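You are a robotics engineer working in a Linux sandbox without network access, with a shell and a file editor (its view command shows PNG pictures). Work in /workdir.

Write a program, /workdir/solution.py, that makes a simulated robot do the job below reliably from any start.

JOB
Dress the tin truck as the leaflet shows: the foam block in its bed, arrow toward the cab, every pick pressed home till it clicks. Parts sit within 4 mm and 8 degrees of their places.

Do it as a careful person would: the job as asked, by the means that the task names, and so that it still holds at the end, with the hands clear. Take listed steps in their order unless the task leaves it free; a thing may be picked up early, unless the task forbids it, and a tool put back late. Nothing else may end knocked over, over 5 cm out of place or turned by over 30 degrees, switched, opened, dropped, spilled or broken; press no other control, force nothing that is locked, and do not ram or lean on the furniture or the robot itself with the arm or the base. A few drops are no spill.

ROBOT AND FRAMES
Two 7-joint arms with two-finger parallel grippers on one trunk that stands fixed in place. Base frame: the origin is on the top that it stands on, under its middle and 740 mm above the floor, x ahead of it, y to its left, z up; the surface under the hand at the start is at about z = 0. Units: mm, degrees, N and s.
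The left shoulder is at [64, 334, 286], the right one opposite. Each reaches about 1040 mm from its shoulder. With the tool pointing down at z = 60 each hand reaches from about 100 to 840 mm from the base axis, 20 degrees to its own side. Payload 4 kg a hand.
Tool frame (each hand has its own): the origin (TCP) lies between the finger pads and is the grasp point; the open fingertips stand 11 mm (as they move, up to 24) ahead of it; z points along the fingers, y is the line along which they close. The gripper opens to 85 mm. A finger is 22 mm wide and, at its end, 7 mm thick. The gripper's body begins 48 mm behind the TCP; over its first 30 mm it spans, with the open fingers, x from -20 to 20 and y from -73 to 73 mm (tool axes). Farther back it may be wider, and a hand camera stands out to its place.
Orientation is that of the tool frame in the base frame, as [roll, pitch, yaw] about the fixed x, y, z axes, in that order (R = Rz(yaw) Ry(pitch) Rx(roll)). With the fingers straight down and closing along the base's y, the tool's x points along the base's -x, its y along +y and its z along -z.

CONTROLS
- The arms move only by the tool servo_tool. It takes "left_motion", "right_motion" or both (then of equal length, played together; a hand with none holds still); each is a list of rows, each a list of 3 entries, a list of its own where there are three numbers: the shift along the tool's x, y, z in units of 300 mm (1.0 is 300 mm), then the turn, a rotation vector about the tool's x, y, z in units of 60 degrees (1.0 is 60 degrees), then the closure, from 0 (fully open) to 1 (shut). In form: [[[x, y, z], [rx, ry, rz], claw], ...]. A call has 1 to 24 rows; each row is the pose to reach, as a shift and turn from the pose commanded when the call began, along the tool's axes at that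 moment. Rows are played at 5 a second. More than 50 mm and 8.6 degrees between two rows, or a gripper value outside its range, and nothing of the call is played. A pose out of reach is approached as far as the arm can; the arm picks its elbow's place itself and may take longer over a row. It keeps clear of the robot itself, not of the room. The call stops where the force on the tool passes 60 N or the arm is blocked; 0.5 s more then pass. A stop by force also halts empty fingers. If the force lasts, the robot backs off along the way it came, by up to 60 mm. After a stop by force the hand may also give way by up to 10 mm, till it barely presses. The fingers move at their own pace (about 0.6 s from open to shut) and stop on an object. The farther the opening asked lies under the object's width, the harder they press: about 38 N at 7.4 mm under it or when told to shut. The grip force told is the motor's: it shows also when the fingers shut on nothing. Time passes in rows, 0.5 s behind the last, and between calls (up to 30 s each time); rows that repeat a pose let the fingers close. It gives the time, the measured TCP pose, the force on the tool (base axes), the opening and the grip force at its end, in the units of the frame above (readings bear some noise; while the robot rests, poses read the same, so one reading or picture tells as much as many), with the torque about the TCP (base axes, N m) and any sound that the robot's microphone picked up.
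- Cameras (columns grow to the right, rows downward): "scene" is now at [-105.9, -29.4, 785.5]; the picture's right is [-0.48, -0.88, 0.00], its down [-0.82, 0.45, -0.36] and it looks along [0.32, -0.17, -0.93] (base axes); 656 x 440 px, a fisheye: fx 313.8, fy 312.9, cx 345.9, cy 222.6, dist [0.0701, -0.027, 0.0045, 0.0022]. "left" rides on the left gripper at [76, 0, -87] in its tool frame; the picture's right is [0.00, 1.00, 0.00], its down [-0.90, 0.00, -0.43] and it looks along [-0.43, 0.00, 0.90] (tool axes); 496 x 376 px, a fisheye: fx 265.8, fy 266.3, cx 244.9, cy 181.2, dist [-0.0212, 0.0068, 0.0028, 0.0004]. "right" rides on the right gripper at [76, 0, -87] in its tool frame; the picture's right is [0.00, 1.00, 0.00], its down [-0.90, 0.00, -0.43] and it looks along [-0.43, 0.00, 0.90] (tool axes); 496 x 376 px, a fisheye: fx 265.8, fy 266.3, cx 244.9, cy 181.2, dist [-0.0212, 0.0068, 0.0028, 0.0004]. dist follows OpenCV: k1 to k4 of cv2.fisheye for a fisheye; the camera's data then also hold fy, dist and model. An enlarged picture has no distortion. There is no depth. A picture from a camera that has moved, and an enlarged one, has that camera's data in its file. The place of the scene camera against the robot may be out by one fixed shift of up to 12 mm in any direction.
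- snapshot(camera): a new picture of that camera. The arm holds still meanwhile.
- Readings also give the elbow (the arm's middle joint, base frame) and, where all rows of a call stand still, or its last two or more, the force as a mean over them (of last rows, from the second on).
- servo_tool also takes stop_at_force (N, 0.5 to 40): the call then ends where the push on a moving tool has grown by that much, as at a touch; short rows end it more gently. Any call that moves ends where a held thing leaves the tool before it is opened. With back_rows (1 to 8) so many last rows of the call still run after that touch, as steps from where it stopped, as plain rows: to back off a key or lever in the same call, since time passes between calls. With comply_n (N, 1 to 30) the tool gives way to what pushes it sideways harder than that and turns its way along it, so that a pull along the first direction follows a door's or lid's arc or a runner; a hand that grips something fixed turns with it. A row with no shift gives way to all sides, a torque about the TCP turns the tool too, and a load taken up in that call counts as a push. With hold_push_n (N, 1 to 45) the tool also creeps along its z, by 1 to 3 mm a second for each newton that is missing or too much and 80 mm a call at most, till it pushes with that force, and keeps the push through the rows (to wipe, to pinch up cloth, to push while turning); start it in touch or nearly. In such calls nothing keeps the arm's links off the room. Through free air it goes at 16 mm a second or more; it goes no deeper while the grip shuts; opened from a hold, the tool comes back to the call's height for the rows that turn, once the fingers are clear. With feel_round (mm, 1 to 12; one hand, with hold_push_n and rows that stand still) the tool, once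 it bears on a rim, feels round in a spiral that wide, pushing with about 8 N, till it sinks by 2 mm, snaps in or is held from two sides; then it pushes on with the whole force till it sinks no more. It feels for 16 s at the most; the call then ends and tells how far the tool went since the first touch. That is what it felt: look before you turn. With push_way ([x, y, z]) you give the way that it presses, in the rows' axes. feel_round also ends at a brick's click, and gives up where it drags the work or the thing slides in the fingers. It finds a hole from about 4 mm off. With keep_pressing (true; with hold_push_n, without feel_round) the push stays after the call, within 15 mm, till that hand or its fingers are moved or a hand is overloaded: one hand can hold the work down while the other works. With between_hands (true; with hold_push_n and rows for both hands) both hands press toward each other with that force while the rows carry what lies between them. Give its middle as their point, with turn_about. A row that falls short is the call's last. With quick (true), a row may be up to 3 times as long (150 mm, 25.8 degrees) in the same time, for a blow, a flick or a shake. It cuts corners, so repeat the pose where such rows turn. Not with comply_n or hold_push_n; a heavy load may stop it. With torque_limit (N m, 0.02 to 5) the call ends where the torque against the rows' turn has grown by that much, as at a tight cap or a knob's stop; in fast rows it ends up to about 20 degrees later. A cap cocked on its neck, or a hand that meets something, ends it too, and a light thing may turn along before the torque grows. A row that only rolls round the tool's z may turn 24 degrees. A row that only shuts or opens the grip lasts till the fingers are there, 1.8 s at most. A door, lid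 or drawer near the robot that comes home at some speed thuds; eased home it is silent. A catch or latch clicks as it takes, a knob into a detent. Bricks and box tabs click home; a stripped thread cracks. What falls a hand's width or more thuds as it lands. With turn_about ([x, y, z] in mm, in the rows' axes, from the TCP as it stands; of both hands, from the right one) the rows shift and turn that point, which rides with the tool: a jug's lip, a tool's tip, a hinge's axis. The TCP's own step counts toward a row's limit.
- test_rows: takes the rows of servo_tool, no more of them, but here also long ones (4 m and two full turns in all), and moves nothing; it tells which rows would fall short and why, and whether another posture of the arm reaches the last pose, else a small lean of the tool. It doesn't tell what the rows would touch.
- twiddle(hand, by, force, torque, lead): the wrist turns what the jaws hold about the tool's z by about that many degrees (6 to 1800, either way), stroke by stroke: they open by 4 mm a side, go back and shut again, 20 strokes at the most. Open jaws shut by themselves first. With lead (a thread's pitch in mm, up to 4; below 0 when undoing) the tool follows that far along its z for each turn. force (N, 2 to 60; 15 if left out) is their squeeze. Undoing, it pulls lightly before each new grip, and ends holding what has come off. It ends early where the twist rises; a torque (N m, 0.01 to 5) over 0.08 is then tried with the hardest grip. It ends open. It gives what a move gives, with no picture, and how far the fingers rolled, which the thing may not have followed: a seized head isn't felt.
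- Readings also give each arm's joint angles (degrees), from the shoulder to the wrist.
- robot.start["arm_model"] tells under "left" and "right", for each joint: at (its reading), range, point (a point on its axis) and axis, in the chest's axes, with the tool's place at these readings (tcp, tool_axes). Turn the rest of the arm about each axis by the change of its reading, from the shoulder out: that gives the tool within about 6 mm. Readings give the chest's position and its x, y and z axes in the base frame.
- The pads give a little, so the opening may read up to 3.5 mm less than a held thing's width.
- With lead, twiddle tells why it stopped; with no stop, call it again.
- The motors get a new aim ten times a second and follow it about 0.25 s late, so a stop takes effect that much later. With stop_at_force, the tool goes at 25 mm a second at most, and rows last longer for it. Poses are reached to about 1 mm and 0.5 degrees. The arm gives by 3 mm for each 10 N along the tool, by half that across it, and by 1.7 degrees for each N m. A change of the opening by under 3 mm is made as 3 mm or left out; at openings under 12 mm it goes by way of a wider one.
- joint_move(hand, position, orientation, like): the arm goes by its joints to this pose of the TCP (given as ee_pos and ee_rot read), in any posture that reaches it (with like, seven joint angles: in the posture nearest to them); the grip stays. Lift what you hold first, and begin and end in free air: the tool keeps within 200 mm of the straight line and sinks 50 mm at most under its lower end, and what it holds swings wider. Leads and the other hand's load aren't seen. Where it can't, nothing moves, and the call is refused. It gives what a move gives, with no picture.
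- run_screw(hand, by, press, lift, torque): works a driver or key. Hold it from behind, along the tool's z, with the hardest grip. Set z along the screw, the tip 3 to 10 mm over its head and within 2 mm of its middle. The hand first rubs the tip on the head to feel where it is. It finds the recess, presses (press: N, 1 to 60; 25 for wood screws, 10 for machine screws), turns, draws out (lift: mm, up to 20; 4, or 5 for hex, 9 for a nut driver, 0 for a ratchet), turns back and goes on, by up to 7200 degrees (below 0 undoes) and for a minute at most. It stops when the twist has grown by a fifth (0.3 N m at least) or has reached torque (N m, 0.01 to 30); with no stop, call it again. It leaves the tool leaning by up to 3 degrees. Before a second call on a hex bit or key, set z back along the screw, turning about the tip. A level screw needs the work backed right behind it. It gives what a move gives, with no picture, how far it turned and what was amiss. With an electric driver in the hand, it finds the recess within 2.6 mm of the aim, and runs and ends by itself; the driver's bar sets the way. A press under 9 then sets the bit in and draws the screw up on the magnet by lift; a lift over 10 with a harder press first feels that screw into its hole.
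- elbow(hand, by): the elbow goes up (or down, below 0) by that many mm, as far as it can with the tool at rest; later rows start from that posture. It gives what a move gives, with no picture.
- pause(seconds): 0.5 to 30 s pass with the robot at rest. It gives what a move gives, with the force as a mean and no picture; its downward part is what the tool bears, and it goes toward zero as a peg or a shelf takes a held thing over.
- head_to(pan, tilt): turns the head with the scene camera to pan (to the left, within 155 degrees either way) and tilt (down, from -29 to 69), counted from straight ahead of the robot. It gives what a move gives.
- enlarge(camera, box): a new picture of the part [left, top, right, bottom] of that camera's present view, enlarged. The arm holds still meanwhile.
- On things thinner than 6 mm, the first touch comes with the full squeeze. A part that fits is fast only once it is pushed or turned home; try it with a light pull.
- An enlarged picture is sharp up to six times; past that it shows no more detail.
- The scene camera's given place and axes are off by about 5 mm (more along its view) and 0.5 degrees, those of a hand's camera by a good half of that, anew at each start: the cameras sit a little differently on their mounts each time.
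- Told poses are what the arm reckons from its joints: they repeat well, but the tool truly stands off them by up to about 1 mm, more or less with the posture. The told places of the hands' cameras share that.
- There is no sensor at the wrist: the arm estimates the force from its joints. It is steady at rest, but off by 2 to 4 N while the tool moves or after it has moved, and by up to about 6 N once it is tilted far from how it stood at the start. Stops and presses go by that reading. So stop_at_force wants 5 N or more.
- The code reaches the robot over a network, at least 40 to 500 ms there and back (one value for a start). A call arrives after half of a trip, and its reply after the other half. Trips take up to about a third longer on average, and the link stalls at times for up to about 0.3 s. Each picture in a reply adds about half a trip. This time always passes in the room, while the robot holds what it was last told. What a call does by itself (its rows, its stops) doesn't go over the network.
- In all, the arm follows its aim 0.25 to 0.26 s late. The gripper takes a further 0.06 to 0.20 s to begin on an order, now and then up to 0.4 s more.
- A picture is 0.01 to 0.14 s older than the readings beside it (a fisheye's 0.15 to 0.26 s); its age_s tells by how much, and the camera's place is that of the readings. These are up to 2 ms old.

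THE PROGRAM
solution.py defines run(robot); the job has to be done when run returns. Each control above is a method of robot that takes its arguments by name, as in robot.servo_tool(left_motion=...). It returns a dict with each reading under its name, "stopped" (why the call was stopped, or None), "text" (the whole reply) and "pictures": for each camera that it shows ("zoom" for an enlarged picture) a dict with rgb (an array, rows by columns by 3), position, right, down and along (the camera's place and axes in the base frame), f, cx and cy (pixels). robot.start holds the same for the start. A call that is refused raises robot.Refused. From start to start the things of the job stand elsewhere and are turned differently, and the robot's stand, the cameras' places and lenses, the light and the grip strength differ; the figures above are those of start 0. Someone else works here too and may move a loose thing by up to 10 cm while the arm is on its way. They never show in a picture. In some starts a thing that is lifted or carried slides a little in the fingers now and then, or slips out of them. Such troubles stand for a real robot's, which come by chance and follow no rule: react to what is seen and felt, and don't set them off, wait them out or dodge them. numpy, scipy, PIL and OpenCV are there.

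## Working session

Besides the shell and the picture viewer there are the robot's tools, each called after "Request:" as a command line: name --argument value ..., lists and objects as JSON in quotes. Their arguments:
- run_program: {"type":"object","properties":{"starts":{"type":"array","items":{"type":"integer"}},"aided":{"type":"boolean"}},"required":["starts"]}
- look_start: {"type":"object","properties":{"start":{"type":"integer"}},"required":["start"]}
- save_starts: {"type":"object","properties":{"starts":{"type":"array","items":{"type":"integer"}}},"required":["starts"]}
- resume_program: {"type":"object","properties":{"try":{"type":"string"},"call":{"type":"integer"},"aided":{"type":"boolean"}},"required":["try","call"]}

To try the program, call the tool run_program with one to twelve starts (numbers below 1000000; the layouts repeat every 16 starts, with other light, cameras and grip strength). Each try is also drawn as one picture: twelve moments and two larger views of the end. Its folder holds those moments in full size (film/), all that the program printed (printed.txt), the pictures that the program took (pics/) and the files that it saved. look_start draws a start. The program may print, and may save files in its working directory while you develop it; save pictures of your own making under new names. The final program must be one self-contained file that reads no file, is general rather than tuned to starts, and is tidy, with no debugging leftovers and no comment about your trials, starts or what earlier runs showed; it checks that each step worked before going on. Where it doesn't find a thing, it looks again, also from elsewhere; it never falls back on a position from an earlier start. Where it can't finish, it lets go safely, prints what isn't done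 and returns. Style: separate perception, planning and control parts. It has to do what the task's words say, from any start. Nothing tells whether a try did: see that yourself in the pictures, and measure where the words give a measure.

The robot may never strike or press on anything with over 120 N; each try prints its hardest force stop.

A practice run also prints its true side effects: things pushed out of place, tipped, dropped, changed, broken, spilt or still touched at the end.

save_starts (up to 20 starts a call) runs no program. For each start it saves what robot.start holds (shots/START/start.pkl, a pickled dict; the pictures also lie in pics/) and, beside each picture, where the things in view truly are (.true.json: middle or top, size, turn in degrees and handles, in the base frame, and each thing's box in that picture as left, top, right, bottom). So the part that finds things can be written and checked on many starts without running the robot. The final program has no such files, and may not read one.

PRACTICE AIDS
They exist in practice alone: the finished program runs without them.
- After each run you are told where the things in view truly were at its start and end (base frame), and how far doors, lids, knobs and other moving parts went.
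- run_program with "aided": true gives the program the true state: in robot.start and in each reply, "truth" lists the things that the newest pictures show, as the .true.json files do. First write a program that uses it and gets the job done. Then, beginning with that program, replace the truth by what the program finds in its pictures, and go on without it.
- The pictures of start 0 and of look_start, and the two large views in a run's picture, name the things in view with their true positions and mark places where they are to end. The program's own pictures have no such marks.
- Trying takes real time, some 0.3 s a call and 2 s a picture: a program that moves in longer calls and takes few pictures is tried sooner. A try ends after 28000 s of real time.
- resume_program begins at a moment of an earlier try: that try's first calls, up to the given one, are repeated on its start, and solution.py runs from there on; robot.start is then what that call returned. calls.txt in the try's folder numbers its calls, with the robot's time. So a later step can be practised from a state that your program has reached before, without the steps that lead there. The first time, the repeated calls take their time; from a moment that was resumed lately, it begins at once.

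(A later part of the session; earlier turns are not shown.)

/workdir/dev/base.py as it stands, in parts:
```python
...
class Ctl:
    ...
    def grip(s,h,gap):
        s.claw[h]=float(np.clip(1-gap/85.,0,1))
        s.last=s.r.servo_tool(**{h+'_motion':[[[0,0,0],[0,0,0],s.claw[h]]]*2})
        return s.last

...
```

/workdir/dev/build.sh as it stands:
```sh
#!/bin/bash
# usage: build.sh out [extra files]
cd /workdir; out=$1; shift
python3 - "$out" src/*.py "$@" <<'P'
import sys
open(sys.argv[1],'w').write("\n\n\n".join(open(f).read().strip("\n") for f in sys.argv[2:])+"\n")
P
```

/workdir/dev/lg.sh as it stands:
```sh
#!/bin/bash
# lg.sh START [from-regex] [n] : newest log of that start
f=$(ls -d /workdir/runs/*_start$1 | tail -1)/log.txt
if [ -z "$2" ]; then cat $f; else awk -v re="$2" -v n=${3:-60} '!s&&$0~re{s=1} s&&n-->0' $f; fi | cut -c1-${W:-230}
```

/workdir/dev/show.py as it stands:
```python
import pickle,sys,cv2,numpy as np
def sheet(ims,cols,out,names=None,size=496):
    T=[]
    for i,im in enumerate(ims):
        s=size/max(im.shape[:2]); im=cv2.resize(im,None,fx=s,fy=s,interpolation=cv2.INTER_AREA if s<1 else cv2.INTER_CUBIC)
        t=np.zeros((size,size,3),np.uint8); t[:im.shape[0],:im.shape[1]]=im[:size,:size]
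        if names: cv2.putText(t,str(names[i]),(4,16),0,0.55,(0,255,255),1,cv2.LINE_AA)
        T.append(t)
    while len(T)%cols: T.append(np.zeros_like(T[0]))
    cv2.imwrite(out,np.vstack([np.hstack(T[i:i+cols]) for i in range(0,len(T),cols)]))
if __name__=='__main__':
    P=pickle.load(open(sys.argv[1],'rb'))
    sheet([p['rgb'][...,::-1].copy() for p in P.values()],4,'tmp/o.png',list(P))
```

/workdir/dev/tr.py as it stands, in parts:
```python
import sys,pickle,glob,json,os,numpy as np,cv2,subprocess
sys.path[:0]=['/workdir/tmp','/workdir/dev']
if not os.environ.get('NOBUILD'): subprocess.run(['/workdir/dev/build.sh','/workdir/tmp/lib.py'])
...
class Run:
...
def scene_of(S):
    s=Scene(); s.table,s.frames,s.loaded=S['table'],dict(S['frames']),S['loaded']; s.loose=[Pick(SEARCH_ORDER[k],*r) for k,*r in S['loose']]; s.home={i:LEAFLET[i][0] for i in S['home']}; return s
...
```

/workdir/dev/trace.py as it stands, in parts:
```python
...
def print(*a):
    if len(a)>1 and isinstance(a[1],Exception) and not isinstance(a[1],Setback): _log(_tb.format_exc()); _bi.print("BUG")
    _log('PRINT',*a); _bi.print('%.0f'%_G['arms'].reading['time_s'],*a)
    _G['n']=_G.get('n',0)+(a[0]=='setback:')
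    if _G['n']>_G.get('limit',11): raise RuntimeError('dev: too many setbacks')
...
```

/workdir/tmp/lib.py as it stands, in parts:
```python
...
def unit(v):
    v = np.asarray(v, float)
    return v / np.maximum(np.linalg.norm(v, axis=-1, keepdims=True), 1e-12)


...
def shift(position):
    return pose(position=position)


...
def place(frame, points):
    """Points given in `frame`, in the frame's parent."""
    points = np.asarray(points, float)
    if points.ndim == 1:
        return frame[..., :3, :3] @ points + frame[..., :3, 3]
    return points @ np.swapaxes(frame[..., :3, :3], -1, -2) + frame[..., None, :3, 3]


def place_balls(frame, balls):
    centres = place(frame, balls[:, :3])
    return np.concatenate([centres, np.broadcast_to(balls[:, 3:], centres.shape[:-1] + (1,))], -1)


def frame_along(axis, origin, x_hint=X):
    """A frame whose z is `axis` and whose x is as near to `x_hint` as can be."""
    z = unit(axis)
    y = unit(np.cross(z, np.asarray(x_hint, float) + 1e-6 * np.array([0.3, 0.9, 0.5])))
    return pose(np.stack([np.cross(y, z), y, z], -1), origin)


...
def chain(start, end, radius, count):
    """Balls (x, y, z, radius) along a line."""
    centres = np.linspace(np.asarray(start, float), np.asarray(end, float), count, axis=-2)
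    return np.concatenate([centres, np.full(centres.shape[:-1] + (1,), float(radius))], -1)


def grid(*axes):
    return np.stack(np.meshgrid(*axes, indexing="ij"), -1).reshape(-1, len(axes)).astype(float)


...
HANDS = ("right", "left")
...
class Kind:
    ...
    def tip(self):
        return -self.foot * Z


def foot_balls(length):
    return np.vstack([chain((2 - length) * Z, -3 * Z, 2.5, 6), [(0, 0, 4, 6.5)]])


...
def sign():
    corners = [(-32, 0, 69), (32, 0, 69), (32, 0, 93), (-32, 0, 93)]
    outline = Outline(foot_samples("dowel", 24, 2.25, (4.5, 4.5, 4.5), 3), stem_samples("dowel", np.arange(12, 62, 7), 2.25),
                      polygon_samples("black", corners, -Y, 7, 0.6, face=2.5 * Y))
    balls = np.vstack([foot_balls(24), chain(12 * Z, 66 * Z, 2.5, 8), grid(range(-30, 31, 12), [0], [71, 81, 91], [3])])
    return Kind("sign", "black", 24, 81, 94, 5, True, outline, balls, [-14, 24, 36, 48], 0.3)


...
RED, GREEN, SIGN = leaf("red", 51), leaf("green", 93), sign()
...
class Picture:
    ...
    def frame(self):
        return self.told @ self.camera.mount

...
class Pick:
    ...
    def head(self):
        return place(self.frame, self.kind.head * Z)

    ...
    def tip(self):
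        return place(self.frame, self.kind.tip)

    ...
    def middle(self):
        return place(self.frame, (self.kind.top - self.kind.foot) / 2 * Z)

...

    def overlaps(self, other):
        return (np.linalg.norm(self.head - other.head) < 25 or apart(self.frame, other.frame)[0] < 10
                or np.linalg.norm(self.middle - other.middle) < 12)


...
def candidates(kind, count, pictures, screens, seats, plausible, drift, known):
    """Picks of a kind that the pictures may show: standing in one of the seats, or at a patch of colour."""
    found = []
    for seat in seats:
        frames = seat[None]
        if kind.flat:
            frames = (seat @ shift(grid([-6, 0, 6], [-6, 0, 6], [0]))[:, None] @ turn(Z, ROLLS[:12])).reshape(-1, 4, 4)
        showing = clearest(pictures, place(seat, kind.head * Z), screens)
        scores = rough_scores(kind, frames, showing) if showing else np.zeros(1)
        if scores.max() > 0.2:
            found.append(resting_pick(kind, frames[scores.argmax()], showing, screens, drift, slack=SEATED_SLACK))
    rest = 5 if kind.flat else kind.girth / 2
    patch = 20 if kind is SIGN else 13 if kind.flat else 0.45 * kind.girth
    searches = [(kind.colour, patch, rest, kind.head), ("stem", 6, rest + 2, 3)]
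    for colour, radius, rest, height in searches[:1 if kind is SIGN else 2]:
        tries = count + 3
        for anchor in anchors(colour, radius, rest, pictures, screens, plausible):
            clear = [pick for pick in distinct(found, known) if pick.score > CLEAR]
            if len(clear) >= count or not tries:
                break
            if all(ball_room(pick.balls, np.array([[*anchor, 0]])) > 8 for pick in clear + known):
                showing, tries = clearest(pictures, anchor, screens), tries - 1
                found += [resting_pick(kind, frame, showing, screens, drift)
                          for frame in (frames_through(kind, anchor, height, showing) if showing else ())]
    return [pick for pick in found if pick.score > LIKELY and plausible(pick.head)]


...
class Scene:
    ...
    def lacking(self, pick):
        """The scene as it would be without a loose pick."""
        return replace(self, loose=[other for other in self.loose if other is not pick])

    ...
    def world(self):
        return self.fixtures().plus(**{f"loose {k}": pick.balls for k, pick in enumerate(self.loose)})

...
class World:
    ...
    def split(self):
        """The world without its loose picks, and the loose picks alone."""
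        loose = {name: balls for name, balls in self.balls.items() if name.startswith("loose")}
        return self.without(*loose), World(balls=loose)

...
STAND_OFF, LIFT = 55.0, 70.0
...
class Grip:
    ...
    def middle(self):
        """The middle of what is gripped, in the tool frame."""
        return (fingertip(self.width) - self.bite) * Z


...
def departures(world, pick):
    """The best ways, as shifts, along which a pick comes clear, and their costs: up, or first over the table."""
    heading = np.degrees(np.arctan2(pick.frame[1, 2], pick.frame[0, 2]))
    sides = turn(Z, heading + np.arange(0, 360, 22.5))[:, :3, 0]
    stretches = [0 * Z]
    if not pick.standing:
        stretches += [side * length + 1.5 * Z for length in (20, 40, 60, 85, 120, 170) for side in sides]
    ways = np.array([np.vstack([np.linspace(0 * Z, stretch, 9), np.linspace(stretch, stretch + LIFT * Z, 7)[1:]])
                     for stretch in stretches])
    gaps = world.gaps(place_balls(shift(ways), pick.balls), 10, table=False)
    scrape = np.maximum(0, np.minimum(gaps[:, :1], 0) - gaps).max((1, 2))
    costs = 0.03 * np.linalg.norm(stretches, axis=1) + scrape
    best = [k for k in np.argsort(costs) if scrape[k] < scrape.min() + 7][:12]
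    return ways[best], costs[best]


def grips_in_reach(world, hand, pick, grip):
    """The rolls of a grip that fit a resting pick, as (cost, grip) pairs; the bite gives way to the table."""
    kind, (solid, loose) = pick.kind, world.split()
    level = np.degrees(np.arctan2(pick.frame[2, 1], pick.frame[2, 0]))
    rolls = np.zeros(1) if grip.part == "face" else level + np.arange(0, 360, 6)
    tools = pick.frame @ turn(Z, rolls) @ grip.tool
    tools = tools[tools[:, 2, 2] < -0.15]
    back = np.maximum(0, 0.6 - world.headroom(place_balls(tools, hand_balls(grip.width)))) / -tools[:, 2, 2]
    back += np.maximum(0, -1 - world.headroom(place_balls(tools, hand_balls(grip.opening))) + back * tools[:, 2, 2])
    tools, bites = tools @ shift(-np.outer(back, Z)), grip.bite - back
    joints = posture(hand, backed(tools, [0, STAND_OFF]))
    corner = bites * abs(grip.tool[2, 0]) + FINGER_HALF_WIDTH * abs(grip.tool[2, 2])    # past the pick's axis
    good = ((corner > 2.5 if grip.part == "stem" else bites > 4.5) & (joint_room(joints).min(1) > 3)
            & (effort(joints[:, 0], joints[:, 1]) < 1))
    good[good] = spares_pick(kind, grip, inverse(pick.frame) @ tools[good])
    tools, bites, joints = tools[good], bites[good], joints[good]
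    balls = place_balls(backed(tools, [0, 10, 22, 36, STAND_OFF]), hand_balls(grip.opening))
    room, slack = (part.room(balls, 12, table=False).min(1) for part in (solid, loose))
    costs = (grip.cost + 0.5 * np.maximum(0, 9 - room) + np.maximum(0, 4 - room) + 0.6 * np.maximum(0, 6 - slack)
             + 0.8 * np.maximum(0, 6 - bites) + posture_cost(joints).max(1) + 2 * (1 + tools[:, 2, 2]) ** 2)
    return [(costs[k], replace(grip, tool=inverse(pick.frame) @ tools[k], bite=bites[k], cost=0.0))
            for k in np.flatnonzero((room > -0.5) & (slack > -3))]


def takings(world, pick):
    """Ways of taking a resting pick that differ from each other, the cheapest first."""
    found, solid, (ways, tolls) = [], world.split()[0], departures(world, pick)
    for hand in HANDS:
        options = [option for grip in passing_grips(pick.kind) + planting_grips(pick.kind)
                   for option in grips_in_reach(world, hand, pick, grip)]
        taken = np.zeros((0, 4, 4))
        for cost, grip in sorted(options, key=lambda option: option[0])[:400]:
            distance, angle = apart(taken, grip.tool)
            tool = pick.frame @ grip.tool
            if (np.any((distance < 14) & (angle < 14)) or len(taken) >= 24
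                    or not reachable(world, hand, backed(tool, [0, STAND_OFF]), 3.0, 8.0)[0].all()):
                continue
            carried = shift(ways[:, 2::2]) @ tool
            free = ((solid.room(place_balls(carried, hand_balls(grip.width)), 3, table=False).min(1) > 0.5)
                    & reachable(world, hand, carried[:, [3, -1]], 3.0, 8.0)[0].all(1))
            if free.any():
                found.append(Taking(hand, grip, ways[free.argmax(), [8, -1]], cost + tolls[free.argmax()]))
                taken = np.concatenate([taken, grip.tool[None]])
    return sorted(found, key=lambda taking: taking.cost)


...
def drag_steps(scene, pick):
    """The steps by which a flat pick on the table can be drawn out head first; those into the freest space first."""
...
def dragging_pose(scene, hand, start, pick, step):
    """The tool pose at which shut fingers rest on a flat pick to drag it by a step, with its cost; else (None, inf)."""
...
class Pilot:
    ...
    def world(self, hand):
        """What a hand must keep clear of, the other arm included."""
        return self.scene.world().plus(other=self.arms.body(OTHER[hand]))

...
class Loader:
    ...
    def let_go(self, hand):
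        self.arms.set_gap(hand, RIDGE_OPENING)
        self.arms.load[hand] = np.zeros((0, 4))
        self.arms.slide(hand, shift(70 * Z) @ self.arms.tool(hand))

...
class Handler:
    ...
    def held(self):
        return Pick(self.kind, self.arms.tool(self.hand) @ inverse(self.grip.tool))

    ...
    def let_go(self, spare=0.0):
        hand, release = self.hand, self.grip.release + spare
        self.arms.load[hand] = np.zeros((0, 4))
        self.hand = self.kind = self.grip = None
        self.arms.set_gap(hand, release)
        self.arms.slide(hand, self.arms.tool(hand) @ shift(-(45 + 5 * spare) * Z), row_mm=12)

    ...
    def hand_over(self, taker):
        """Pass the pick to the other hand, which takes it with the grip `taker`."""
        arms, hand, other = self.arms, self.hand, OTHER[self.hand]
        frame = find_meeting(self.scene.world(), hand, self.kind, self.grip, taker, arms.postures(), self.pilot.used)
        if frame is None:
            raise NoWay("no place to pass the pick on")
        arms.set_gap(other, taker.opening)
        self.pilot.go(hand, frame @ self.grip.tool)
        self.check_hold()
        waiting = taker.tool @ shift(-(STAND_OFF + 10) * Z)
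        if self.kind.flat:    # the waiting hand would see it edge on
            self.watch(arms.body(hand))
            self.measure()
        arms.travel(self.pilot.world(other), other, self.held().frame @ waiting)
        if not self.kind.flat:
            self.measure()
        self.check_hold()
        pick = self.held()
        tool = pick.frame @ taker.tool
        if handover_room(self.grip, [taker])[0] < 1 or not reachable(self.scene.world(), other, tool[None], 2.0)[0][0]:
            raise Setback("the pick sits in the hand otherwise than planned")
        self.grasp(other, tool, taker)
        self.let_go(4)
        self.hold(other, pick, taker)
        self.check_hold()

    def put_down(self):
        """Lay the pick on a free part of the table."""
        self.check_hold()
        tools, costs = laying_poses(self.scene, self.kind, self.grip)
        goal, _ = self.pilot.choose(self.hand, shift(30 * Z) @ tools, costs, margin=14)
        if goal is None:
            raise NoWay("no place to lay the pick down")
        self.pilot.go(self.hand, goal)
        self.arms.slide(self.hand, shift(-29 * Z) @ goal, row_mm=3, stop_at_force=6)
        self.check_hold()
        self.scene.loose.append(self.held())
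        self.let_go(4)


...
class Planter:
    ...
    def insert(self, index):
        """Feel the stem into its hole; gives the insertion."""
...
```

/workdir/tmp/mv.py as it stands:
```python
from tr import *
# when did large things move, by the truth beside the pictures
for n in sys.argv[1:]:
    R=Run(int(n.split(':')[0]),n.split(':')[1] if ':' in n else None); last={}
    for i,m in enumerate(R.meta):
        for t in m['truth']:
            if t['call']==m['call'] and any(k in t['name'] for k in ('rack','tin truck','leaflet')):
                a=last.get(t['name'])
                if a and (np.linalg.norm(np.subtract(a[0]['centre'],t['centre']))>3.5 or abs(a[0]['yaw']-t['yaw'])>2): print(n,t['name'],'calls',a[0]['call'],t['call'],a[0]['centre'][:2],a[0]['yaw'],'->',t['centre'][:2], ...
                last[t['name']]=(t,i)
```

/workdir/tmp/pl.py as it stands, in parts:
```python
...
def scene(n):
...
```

```bash
cd /workdir; cat > tmp/e.py <<'EOF'
import sys
sys.path.insert(0,'/workdir/dev'); from ed import *
sub('44','''        tries = count + 3
''','''        tries = count + (7 if kind is SIGN else 3)
''')
sub('44','''    def overlaps(self, other):''','''    def toppled(self):
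        """The pick as it comes to lie when it is let go with its lower end on the table."""
        rest, along = max(self.kind.girth / 2, 5), unit(self.frame[:3, 2] * (1, 1, 0) + 1e-6 * X)
        height = -self.kind.foot if self.tip[2] < self.head[2] else self.kind.head
        pivot = place(self.frame, height * Z) * (1, 1, 0) + rest * Z
        return Pick(self.kind, frame_along(along, pivot, np.cross(Z, along)) @ shift(-height * Z))

    def overlaps(self, other):''')
sub('74','''        self.scene.loose.append(self.held())
        self.let_go(4)''','''        pick = self.held()
        self.let_go(4)
        self.scene.loose.append(pick.toppled())''')
sub('30','''grid(range(-30, 31, 12), [0], [71, 81, 91], [3])])''','''board])''')
sub('30','''    balls = np.vstack([foot_balls(24), chain(12 * Z, 66 * Z''','''    board = grid(np.linspace(-29.5, 29.5, 9), [0], np.linspace(71.5, 90.5, 4), [3.2])
    balls = np.vstack([foot_balls(24), chain(12 * Z, 66 * Z''')
cut('54','''    ways = np.array([np.vstack([np.linspace(0 * Z, stretch, 9)''','''def grips_in_reach''','''    rises = np.outer(np.arange(0, 1.6 * LIFT, 6), Z)
    ways = np.array([np.vstack([np.linspace(0 * Z, stretch, 13), stretch + rises]) for stretch in stretches])
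    gaps = world.gaps(place_balls(shift(ways), pick.balls), 10, table=False)
    scrape = np.maximum(0, np.minimum(gaps[:, :1], 4) - gaps).max((1, 2))
    costs = 0.03 * np.linalg.norm(stretches, axis=1) + scrape
    best = [k for k in np.argsort(costs) if scrape[k] < scrape.min() + 7][:12]
    return np.array(stretches)[best], costs[best]


''')
sub('54','''    """The best ways, as shifts, along which a pick comes clear, and their costs: up, or first over the table."""''',
'''    """The best shifts over the table, none included, after which a pick can be lifted, and their costs."""''')
sub('54','''    found, solid, (ways, tolls) = [], world.split()[0], departures(world, pick)
''','''    found, solid, (stretches, tolls) = [], world.split()[0], departures(world, pick)
    ways = stretches[:, None] * [[0.25], [0.5], [0.75], [1], [1], [1], [1]] + np.outer([0, 0, 0, 0, 1, 2, 3], LIFT / 3 * Z)
''')
sub('54','''shift(ways[:, 2::2]) @ tool''','''shift(ways) @ tool''')
sub('54','''ways[free.argmax(), [8, -1]]''','''ways[free.argmax(), [3, -1]]''')
EOF
python tmp/e.py; export OMP_NUM_THREADS=1; cat > tmp/a.py <<'EOF'
from tr import *
import time
R=Run(65,'028'); S=[S for S in R.states if S['at']=='fetch' and S['call']==568][0]; sc=scene_of(S)
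p=[q for q in sc.loose if q.kind is GREEN and q.middle[2]>20][0]; w=sc.lacking(p).world(); t=time.time()
print(*departures(w,p),time.time()-t,sep='\n'); print([(o.hand,o.grip.part,round(o.cost,1),o.departure[0]) for o in takings(w,p)[:4]])
R=Run(73,'028'); S=[S for S in R.states if S['at']=='fetch' and S['call']==671][0]; sc=scene_of(S)
p=[q for q in sc.loose if q.kind is GREEN and q.middle[0]>200][0]
sc.loose[1]=sc.loose[1].toppled(); print(sc.loose[1].middle)
for k in range(2):
  t=time.time()
  for st in drag_steps(sc,p)[:5]:
    out=[dragging_pose(sc,h,S['joints'][h],p,st) for h in HANDS]
    print(st,[(None if T is None else (T[:3,3],T[:3,2]*100),round(float(c),1)) for T,c in out],round(time.time()-t))
  del sc.loose[1]
EOF
PYTHONPATH=$PYTHONPATH:dev python tmp/a.py
```

```text
[[  0.7  20.    1.5]
 [ -7.   18.7   1.5]
 [-14.   37.5   1.5]
 [  1.4  40.    1.5]
 [-21.   56.2   1.5]
 [  2.1  60.    1.5]
 [-29.8  79.6   1.5]
 [  2.9  84.9   1.5]
 [  8.3  18.2   1.5]
 [ 14.6  13.6   1.5]
 [ 18.7   7.    1.5]
 [ 18.2  -8.3   1.5]]
[0.6 0.6 1.2 1.3 1.8 2.2 2.6 3.2 4.3 5.  5.1 5.1]
0.10009431838989258
[('right', 'stem', np.float64(7.6), array([ 0.7, 20. ,  1.5])), ('right', 'stem', np.float64(9.3), array([ 0.7, 20. ,  1.5])), ('right', 'stem', np.float64(9.9), array([ 0.7, 20. ,  1.5])), ('right', 'stem', np.float64(10.8), array([ 0.7, 20. ,  1.5]))]
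[ 114.9 -149.1    5. ]
[-57.9 -81.6   0. ] [(None, inf), (None, inf)] 0
[-34.7 -48.9   0. ] [((array([ 214.7, -201.8,   32.2]), array([ 35.4, -61.2, -70.7])), -1.4), ((array([ 217. , -208.5,   33.8]), array([ 43.3, -25. , -86.6])), -2.2)] 1
[ -5.6 -59.7   0. ] [(None, inf), ((array([ 217. , -208.5,   33.8]), array([ 43.3, -25. , -86.6])), -2.3)] 1
[-99.6   9.3   0. ] [((array([ 218.7, -207.2,   33.8]), array([ 12.9, -48.3, -86.6])), 2.1), ((array([ 223.3, -210.9,   33.7]), array([ 25. ,  -6.7, -96.6])), -0.6)] 0
[-59.7   5.6   0. ] [((array([ 208.9, -212.2,   32.2]), array([ 18.3, -68.3, -70.7])), -0.9), ((array([ 216.7, -209.2,   33.8]), array([ 48.3, -12.9, -86.6])), -2.8)] 1
[-57.9 -81.6   0. ] [(None, inf), (None, inf)] 1
[-54.5 -25.    0. ] [((array([ 208.9, -212.2,   32.2]), array([ 18.3, -68.3, -70.7])), -0.9), ((array([ 217. , -208.5,   33.8]), array([ 43.3, -25. , -86.6])), -2.3)] 1
[-34.7 -48.9   0. ] [((array([ 214.7, -201.8,   32.2]), array([ 35.4, -61.2, -70.7])), -1.4), ((array([ 217. , -208.5,   33.8]), array([ 43.3, -25. , -86.6])), -2.2)] 1
```

```bash
cd /workdir; for n in 64 65; do W=170 dev/lg.sh $n "examine|PRINT|aim_again|find .<" 2000 | awk '$1>300 && $1<420' | cut -c1-170 | grep -B2 -A2 PRINT; done; W=150 dev/lg.sh 73 . 2000 | awk '$1>300 && $1<326' | cut -c1-150 | tail -9;  W=150 dev/lg.sh 67 . 2000 | awk '$1>735 && $1<765' | cut -c1-150| tail -9; python tmp/mv.py 73:028 64 65 67
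```

```text
 334.2 #170 p52   = find (<orange blossom [ 227. -438.   14.] ax[53 84 12] s0.61 sp14.1 err[-0.1  0.9 -8.7] dt-7(t90)>) 
 334.2 #170 p52 !! plant the orange blossom is no longer where it was
 334.2 #170 p52 PRINT setback: the orange blossom is no longer where it was
 334.2 #170 p52 plant 1
 334.2 #170 p52  examine <orange blossom [ 227. -438.   14.] ax[53 84 12] s0.61 sp14.1 err[-0.1  0.9 -8.7] dt-7(t90)>
 378.7 #170 p51   = find (<orange blossom [464.  95.  25.] ax[ 47 -77 -44] s0.73 sp19.2 err[-1. -1.  2.] dt26(t90)>) 
 378.7 #170 p51 !! plant the orange blossom is no longer where it was
 378.7 #170 p51 PRINT setback: the orange blossom is no longer where it was
 378.7 #170 p51 plant 1
 378.7 #170 p51  examine <orange blossom [464.  95.  25.] ax[ 47 -77 -44] s0.73 sp19.2 err[-1. -1.  2.] dt26(t90)>
 755.8 #392 p82  !! take the cream pumpkin has slipped out of the fingers
 755.8 #392 p82  look_at_foam
 760.5 #395 p83  = look_at_foam () 
 760.5 #395 p83  search (cream pumpkin)
 762.7 #398 p85   = find (<cream pumpkin [ 531. -325.   15.] ax[-64 -76  14] s0.53 sp9.7 err[ 1.2  0.2 -8.3] dt-2(t84)>) 
 762.7 #398 p85 !! plant the cream pumpkin has slipped out of the fingers
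 762.7 #398 p85 PRINT setback: the cream pumpkin has slipped out of the fingers
 762.7 #398 p85 plant 5
 762.7 #398 p85  examine <cream pumpkin [ 531. -325.   15.] ax[-64 -76  14] s0.53 sp9.7 err[ 1.2  0.2 -8.3] dt-2(t84)>Traceback (most recent call last):
  File "/workdir/tmp/mv.py", line 1, in <module>
    from tr import *
ModuleNotFoundError: No module named 'tr'
```

```bash
cd /workdir; W=170 dev/lg.sh 73:028 . 2000 2>&1 | head -2; cat dev/lg.sh; grep -B12 "PRINT.*slipped" runs/028_start73/log.txt | cut -c1-170 | head -14;  grep -B16 "PRINT.*slipped" runs/028_start67/log.txt | cut -c1-170 | head -12; PYTHONPATH=$PYTHONPATH:dev python tmp/mv.py 73:028 64 65 67
```

```text
ls: cannot access '/workdir/runs/*_start73:028': No such file or directory
awk: fatal: cannot open file `/log.txt' for reading: No such file or directory
#!/bin/bash
# lg.sh START [from-regex] [n] : newest log of that start
f=$(ls -d /workdir/runs/*_start$1 | tail -1)/log.txt
if [ -z "$2" ]; then cat $f; else awk -v re="$2" -v n=${3:-60} '!s&&$0~re{s=1} s&&n-->0' $f; fi | cut -c1-${W:-230}
 299.5 #140 p48     . l [559.7 -48.4  54.3] F [1.  0.8 1.9] gap 22.4 0.0  
 301.6 #141 p48     . l [561.1 -63.2  33.4] F [0.4 2.3 1.7] gap 22.4 0.0  
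 303.4 #142 p48     . l [561.3 -63.   33.6] F [0.6 2.1 1.5] gap 4.8 25.5  
 305.1 #143 p48     . l [560.9 -63.3  58.6] F [0.7 2.  0.5] gap 0.0 23.2 stopped in row 6 (left hand): the held thing left the tool 
 306.4 #144 p48     . l [560.8 -63.3  58.6] F [0.7 2.1 0.1] gap 14.0 0.0  
 308.2 #145 p48  !! take the orange blossom has slipped out of the fingers
 308.2 #145 p48  look_at_foam
 312.7 #147 p49  = look_at_foam () 
 312.7 #147 p49  search (orange blossom)
 318.8 #148 p49   park left
 323.6 #152 p51   = find (<orange blossom [576. -91.  20.] ax[ 93 -35  -7] s0.74 sp17.9 err[ 2.  -0.9 -2.8] dt4(t90)>) 
 323.6 #152 p51 !! plant the orange blossom has slipped out of the fingers
 323.6 #152 p51 PRINT setback: the orange blossom has slipped out of the fingers
 738.0 #383 p81  = best_taking <left <stem z-18 lean90 bite10.0 op22> c0.0 dep[0. 0. 0.]> 
 738.0 #383 p81  take <cream pumpkin [ 505. -316.   27.] ax[-69 -72 -12] s0.71 sp1.3 err[1.  0.3 0.1] dt1(t96)> <left <stem z-18 lean90 bite10.0 op22> c0.0 dep[0. 0. 0.]>
 742.6 #384 p81     . l [469.  272.6 419.8] F [ 0.9  0.6 -0.8] gap 22.4 0.1  
 745.9 #385 p81   aim_again left <cream pumpkin [ 505. -316.   27.] ax[-69 -72 -12] s0.71 sp1.3 err[1.  0.3 0.1] dt1(t96)> <stem z-18 lean90 bite10.0 op22> ()
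 745.9 #386 p82   = aim_again [[ 519.6 -294.8   43.4] z[ 31 -13 -94] x[69 72 12]] 
 748.0 #387 p82     . l [ 512.5 -291.3   66.7] F [0.3 0.7 0.4] gap 22.4 0.1  
 750.0 #388 p82     . l [ 519.6 -294.8   43.8] F [-0.8  1.9  0.4] gap 22.4 0.0  
 751.4 #389 p82     . l [ 519.5 -294.7   43.7] F [0.1 1.5 0.3] gap 4.8 18.4  
 753.0 #390 p82     . l [ 519.3 -294.7   65.6] F [ 1.1  1.1 -0.2] gap 0.0 16.7 stopped in row 6 (left hand): the held thing left the tool 
 754.2 #391 p82     . l [ 519.4 -294.8   65.8] F [ 1.1  1.1 -0.3] gap 13.9 0.0  
 755.8 #392 p82  !! take the cream pumpkin has slipped out of the fingers
 755.8 #392 p82  look_at_foam
73:028 bare tin truck calls 60 74 [345.0, -143.0] 90.0 -> [345.0, -125.0] 90.0
```

```bash
cd /workdir; dev/build.sh solution.py dev/trace.py
```

```text
(no output)
```

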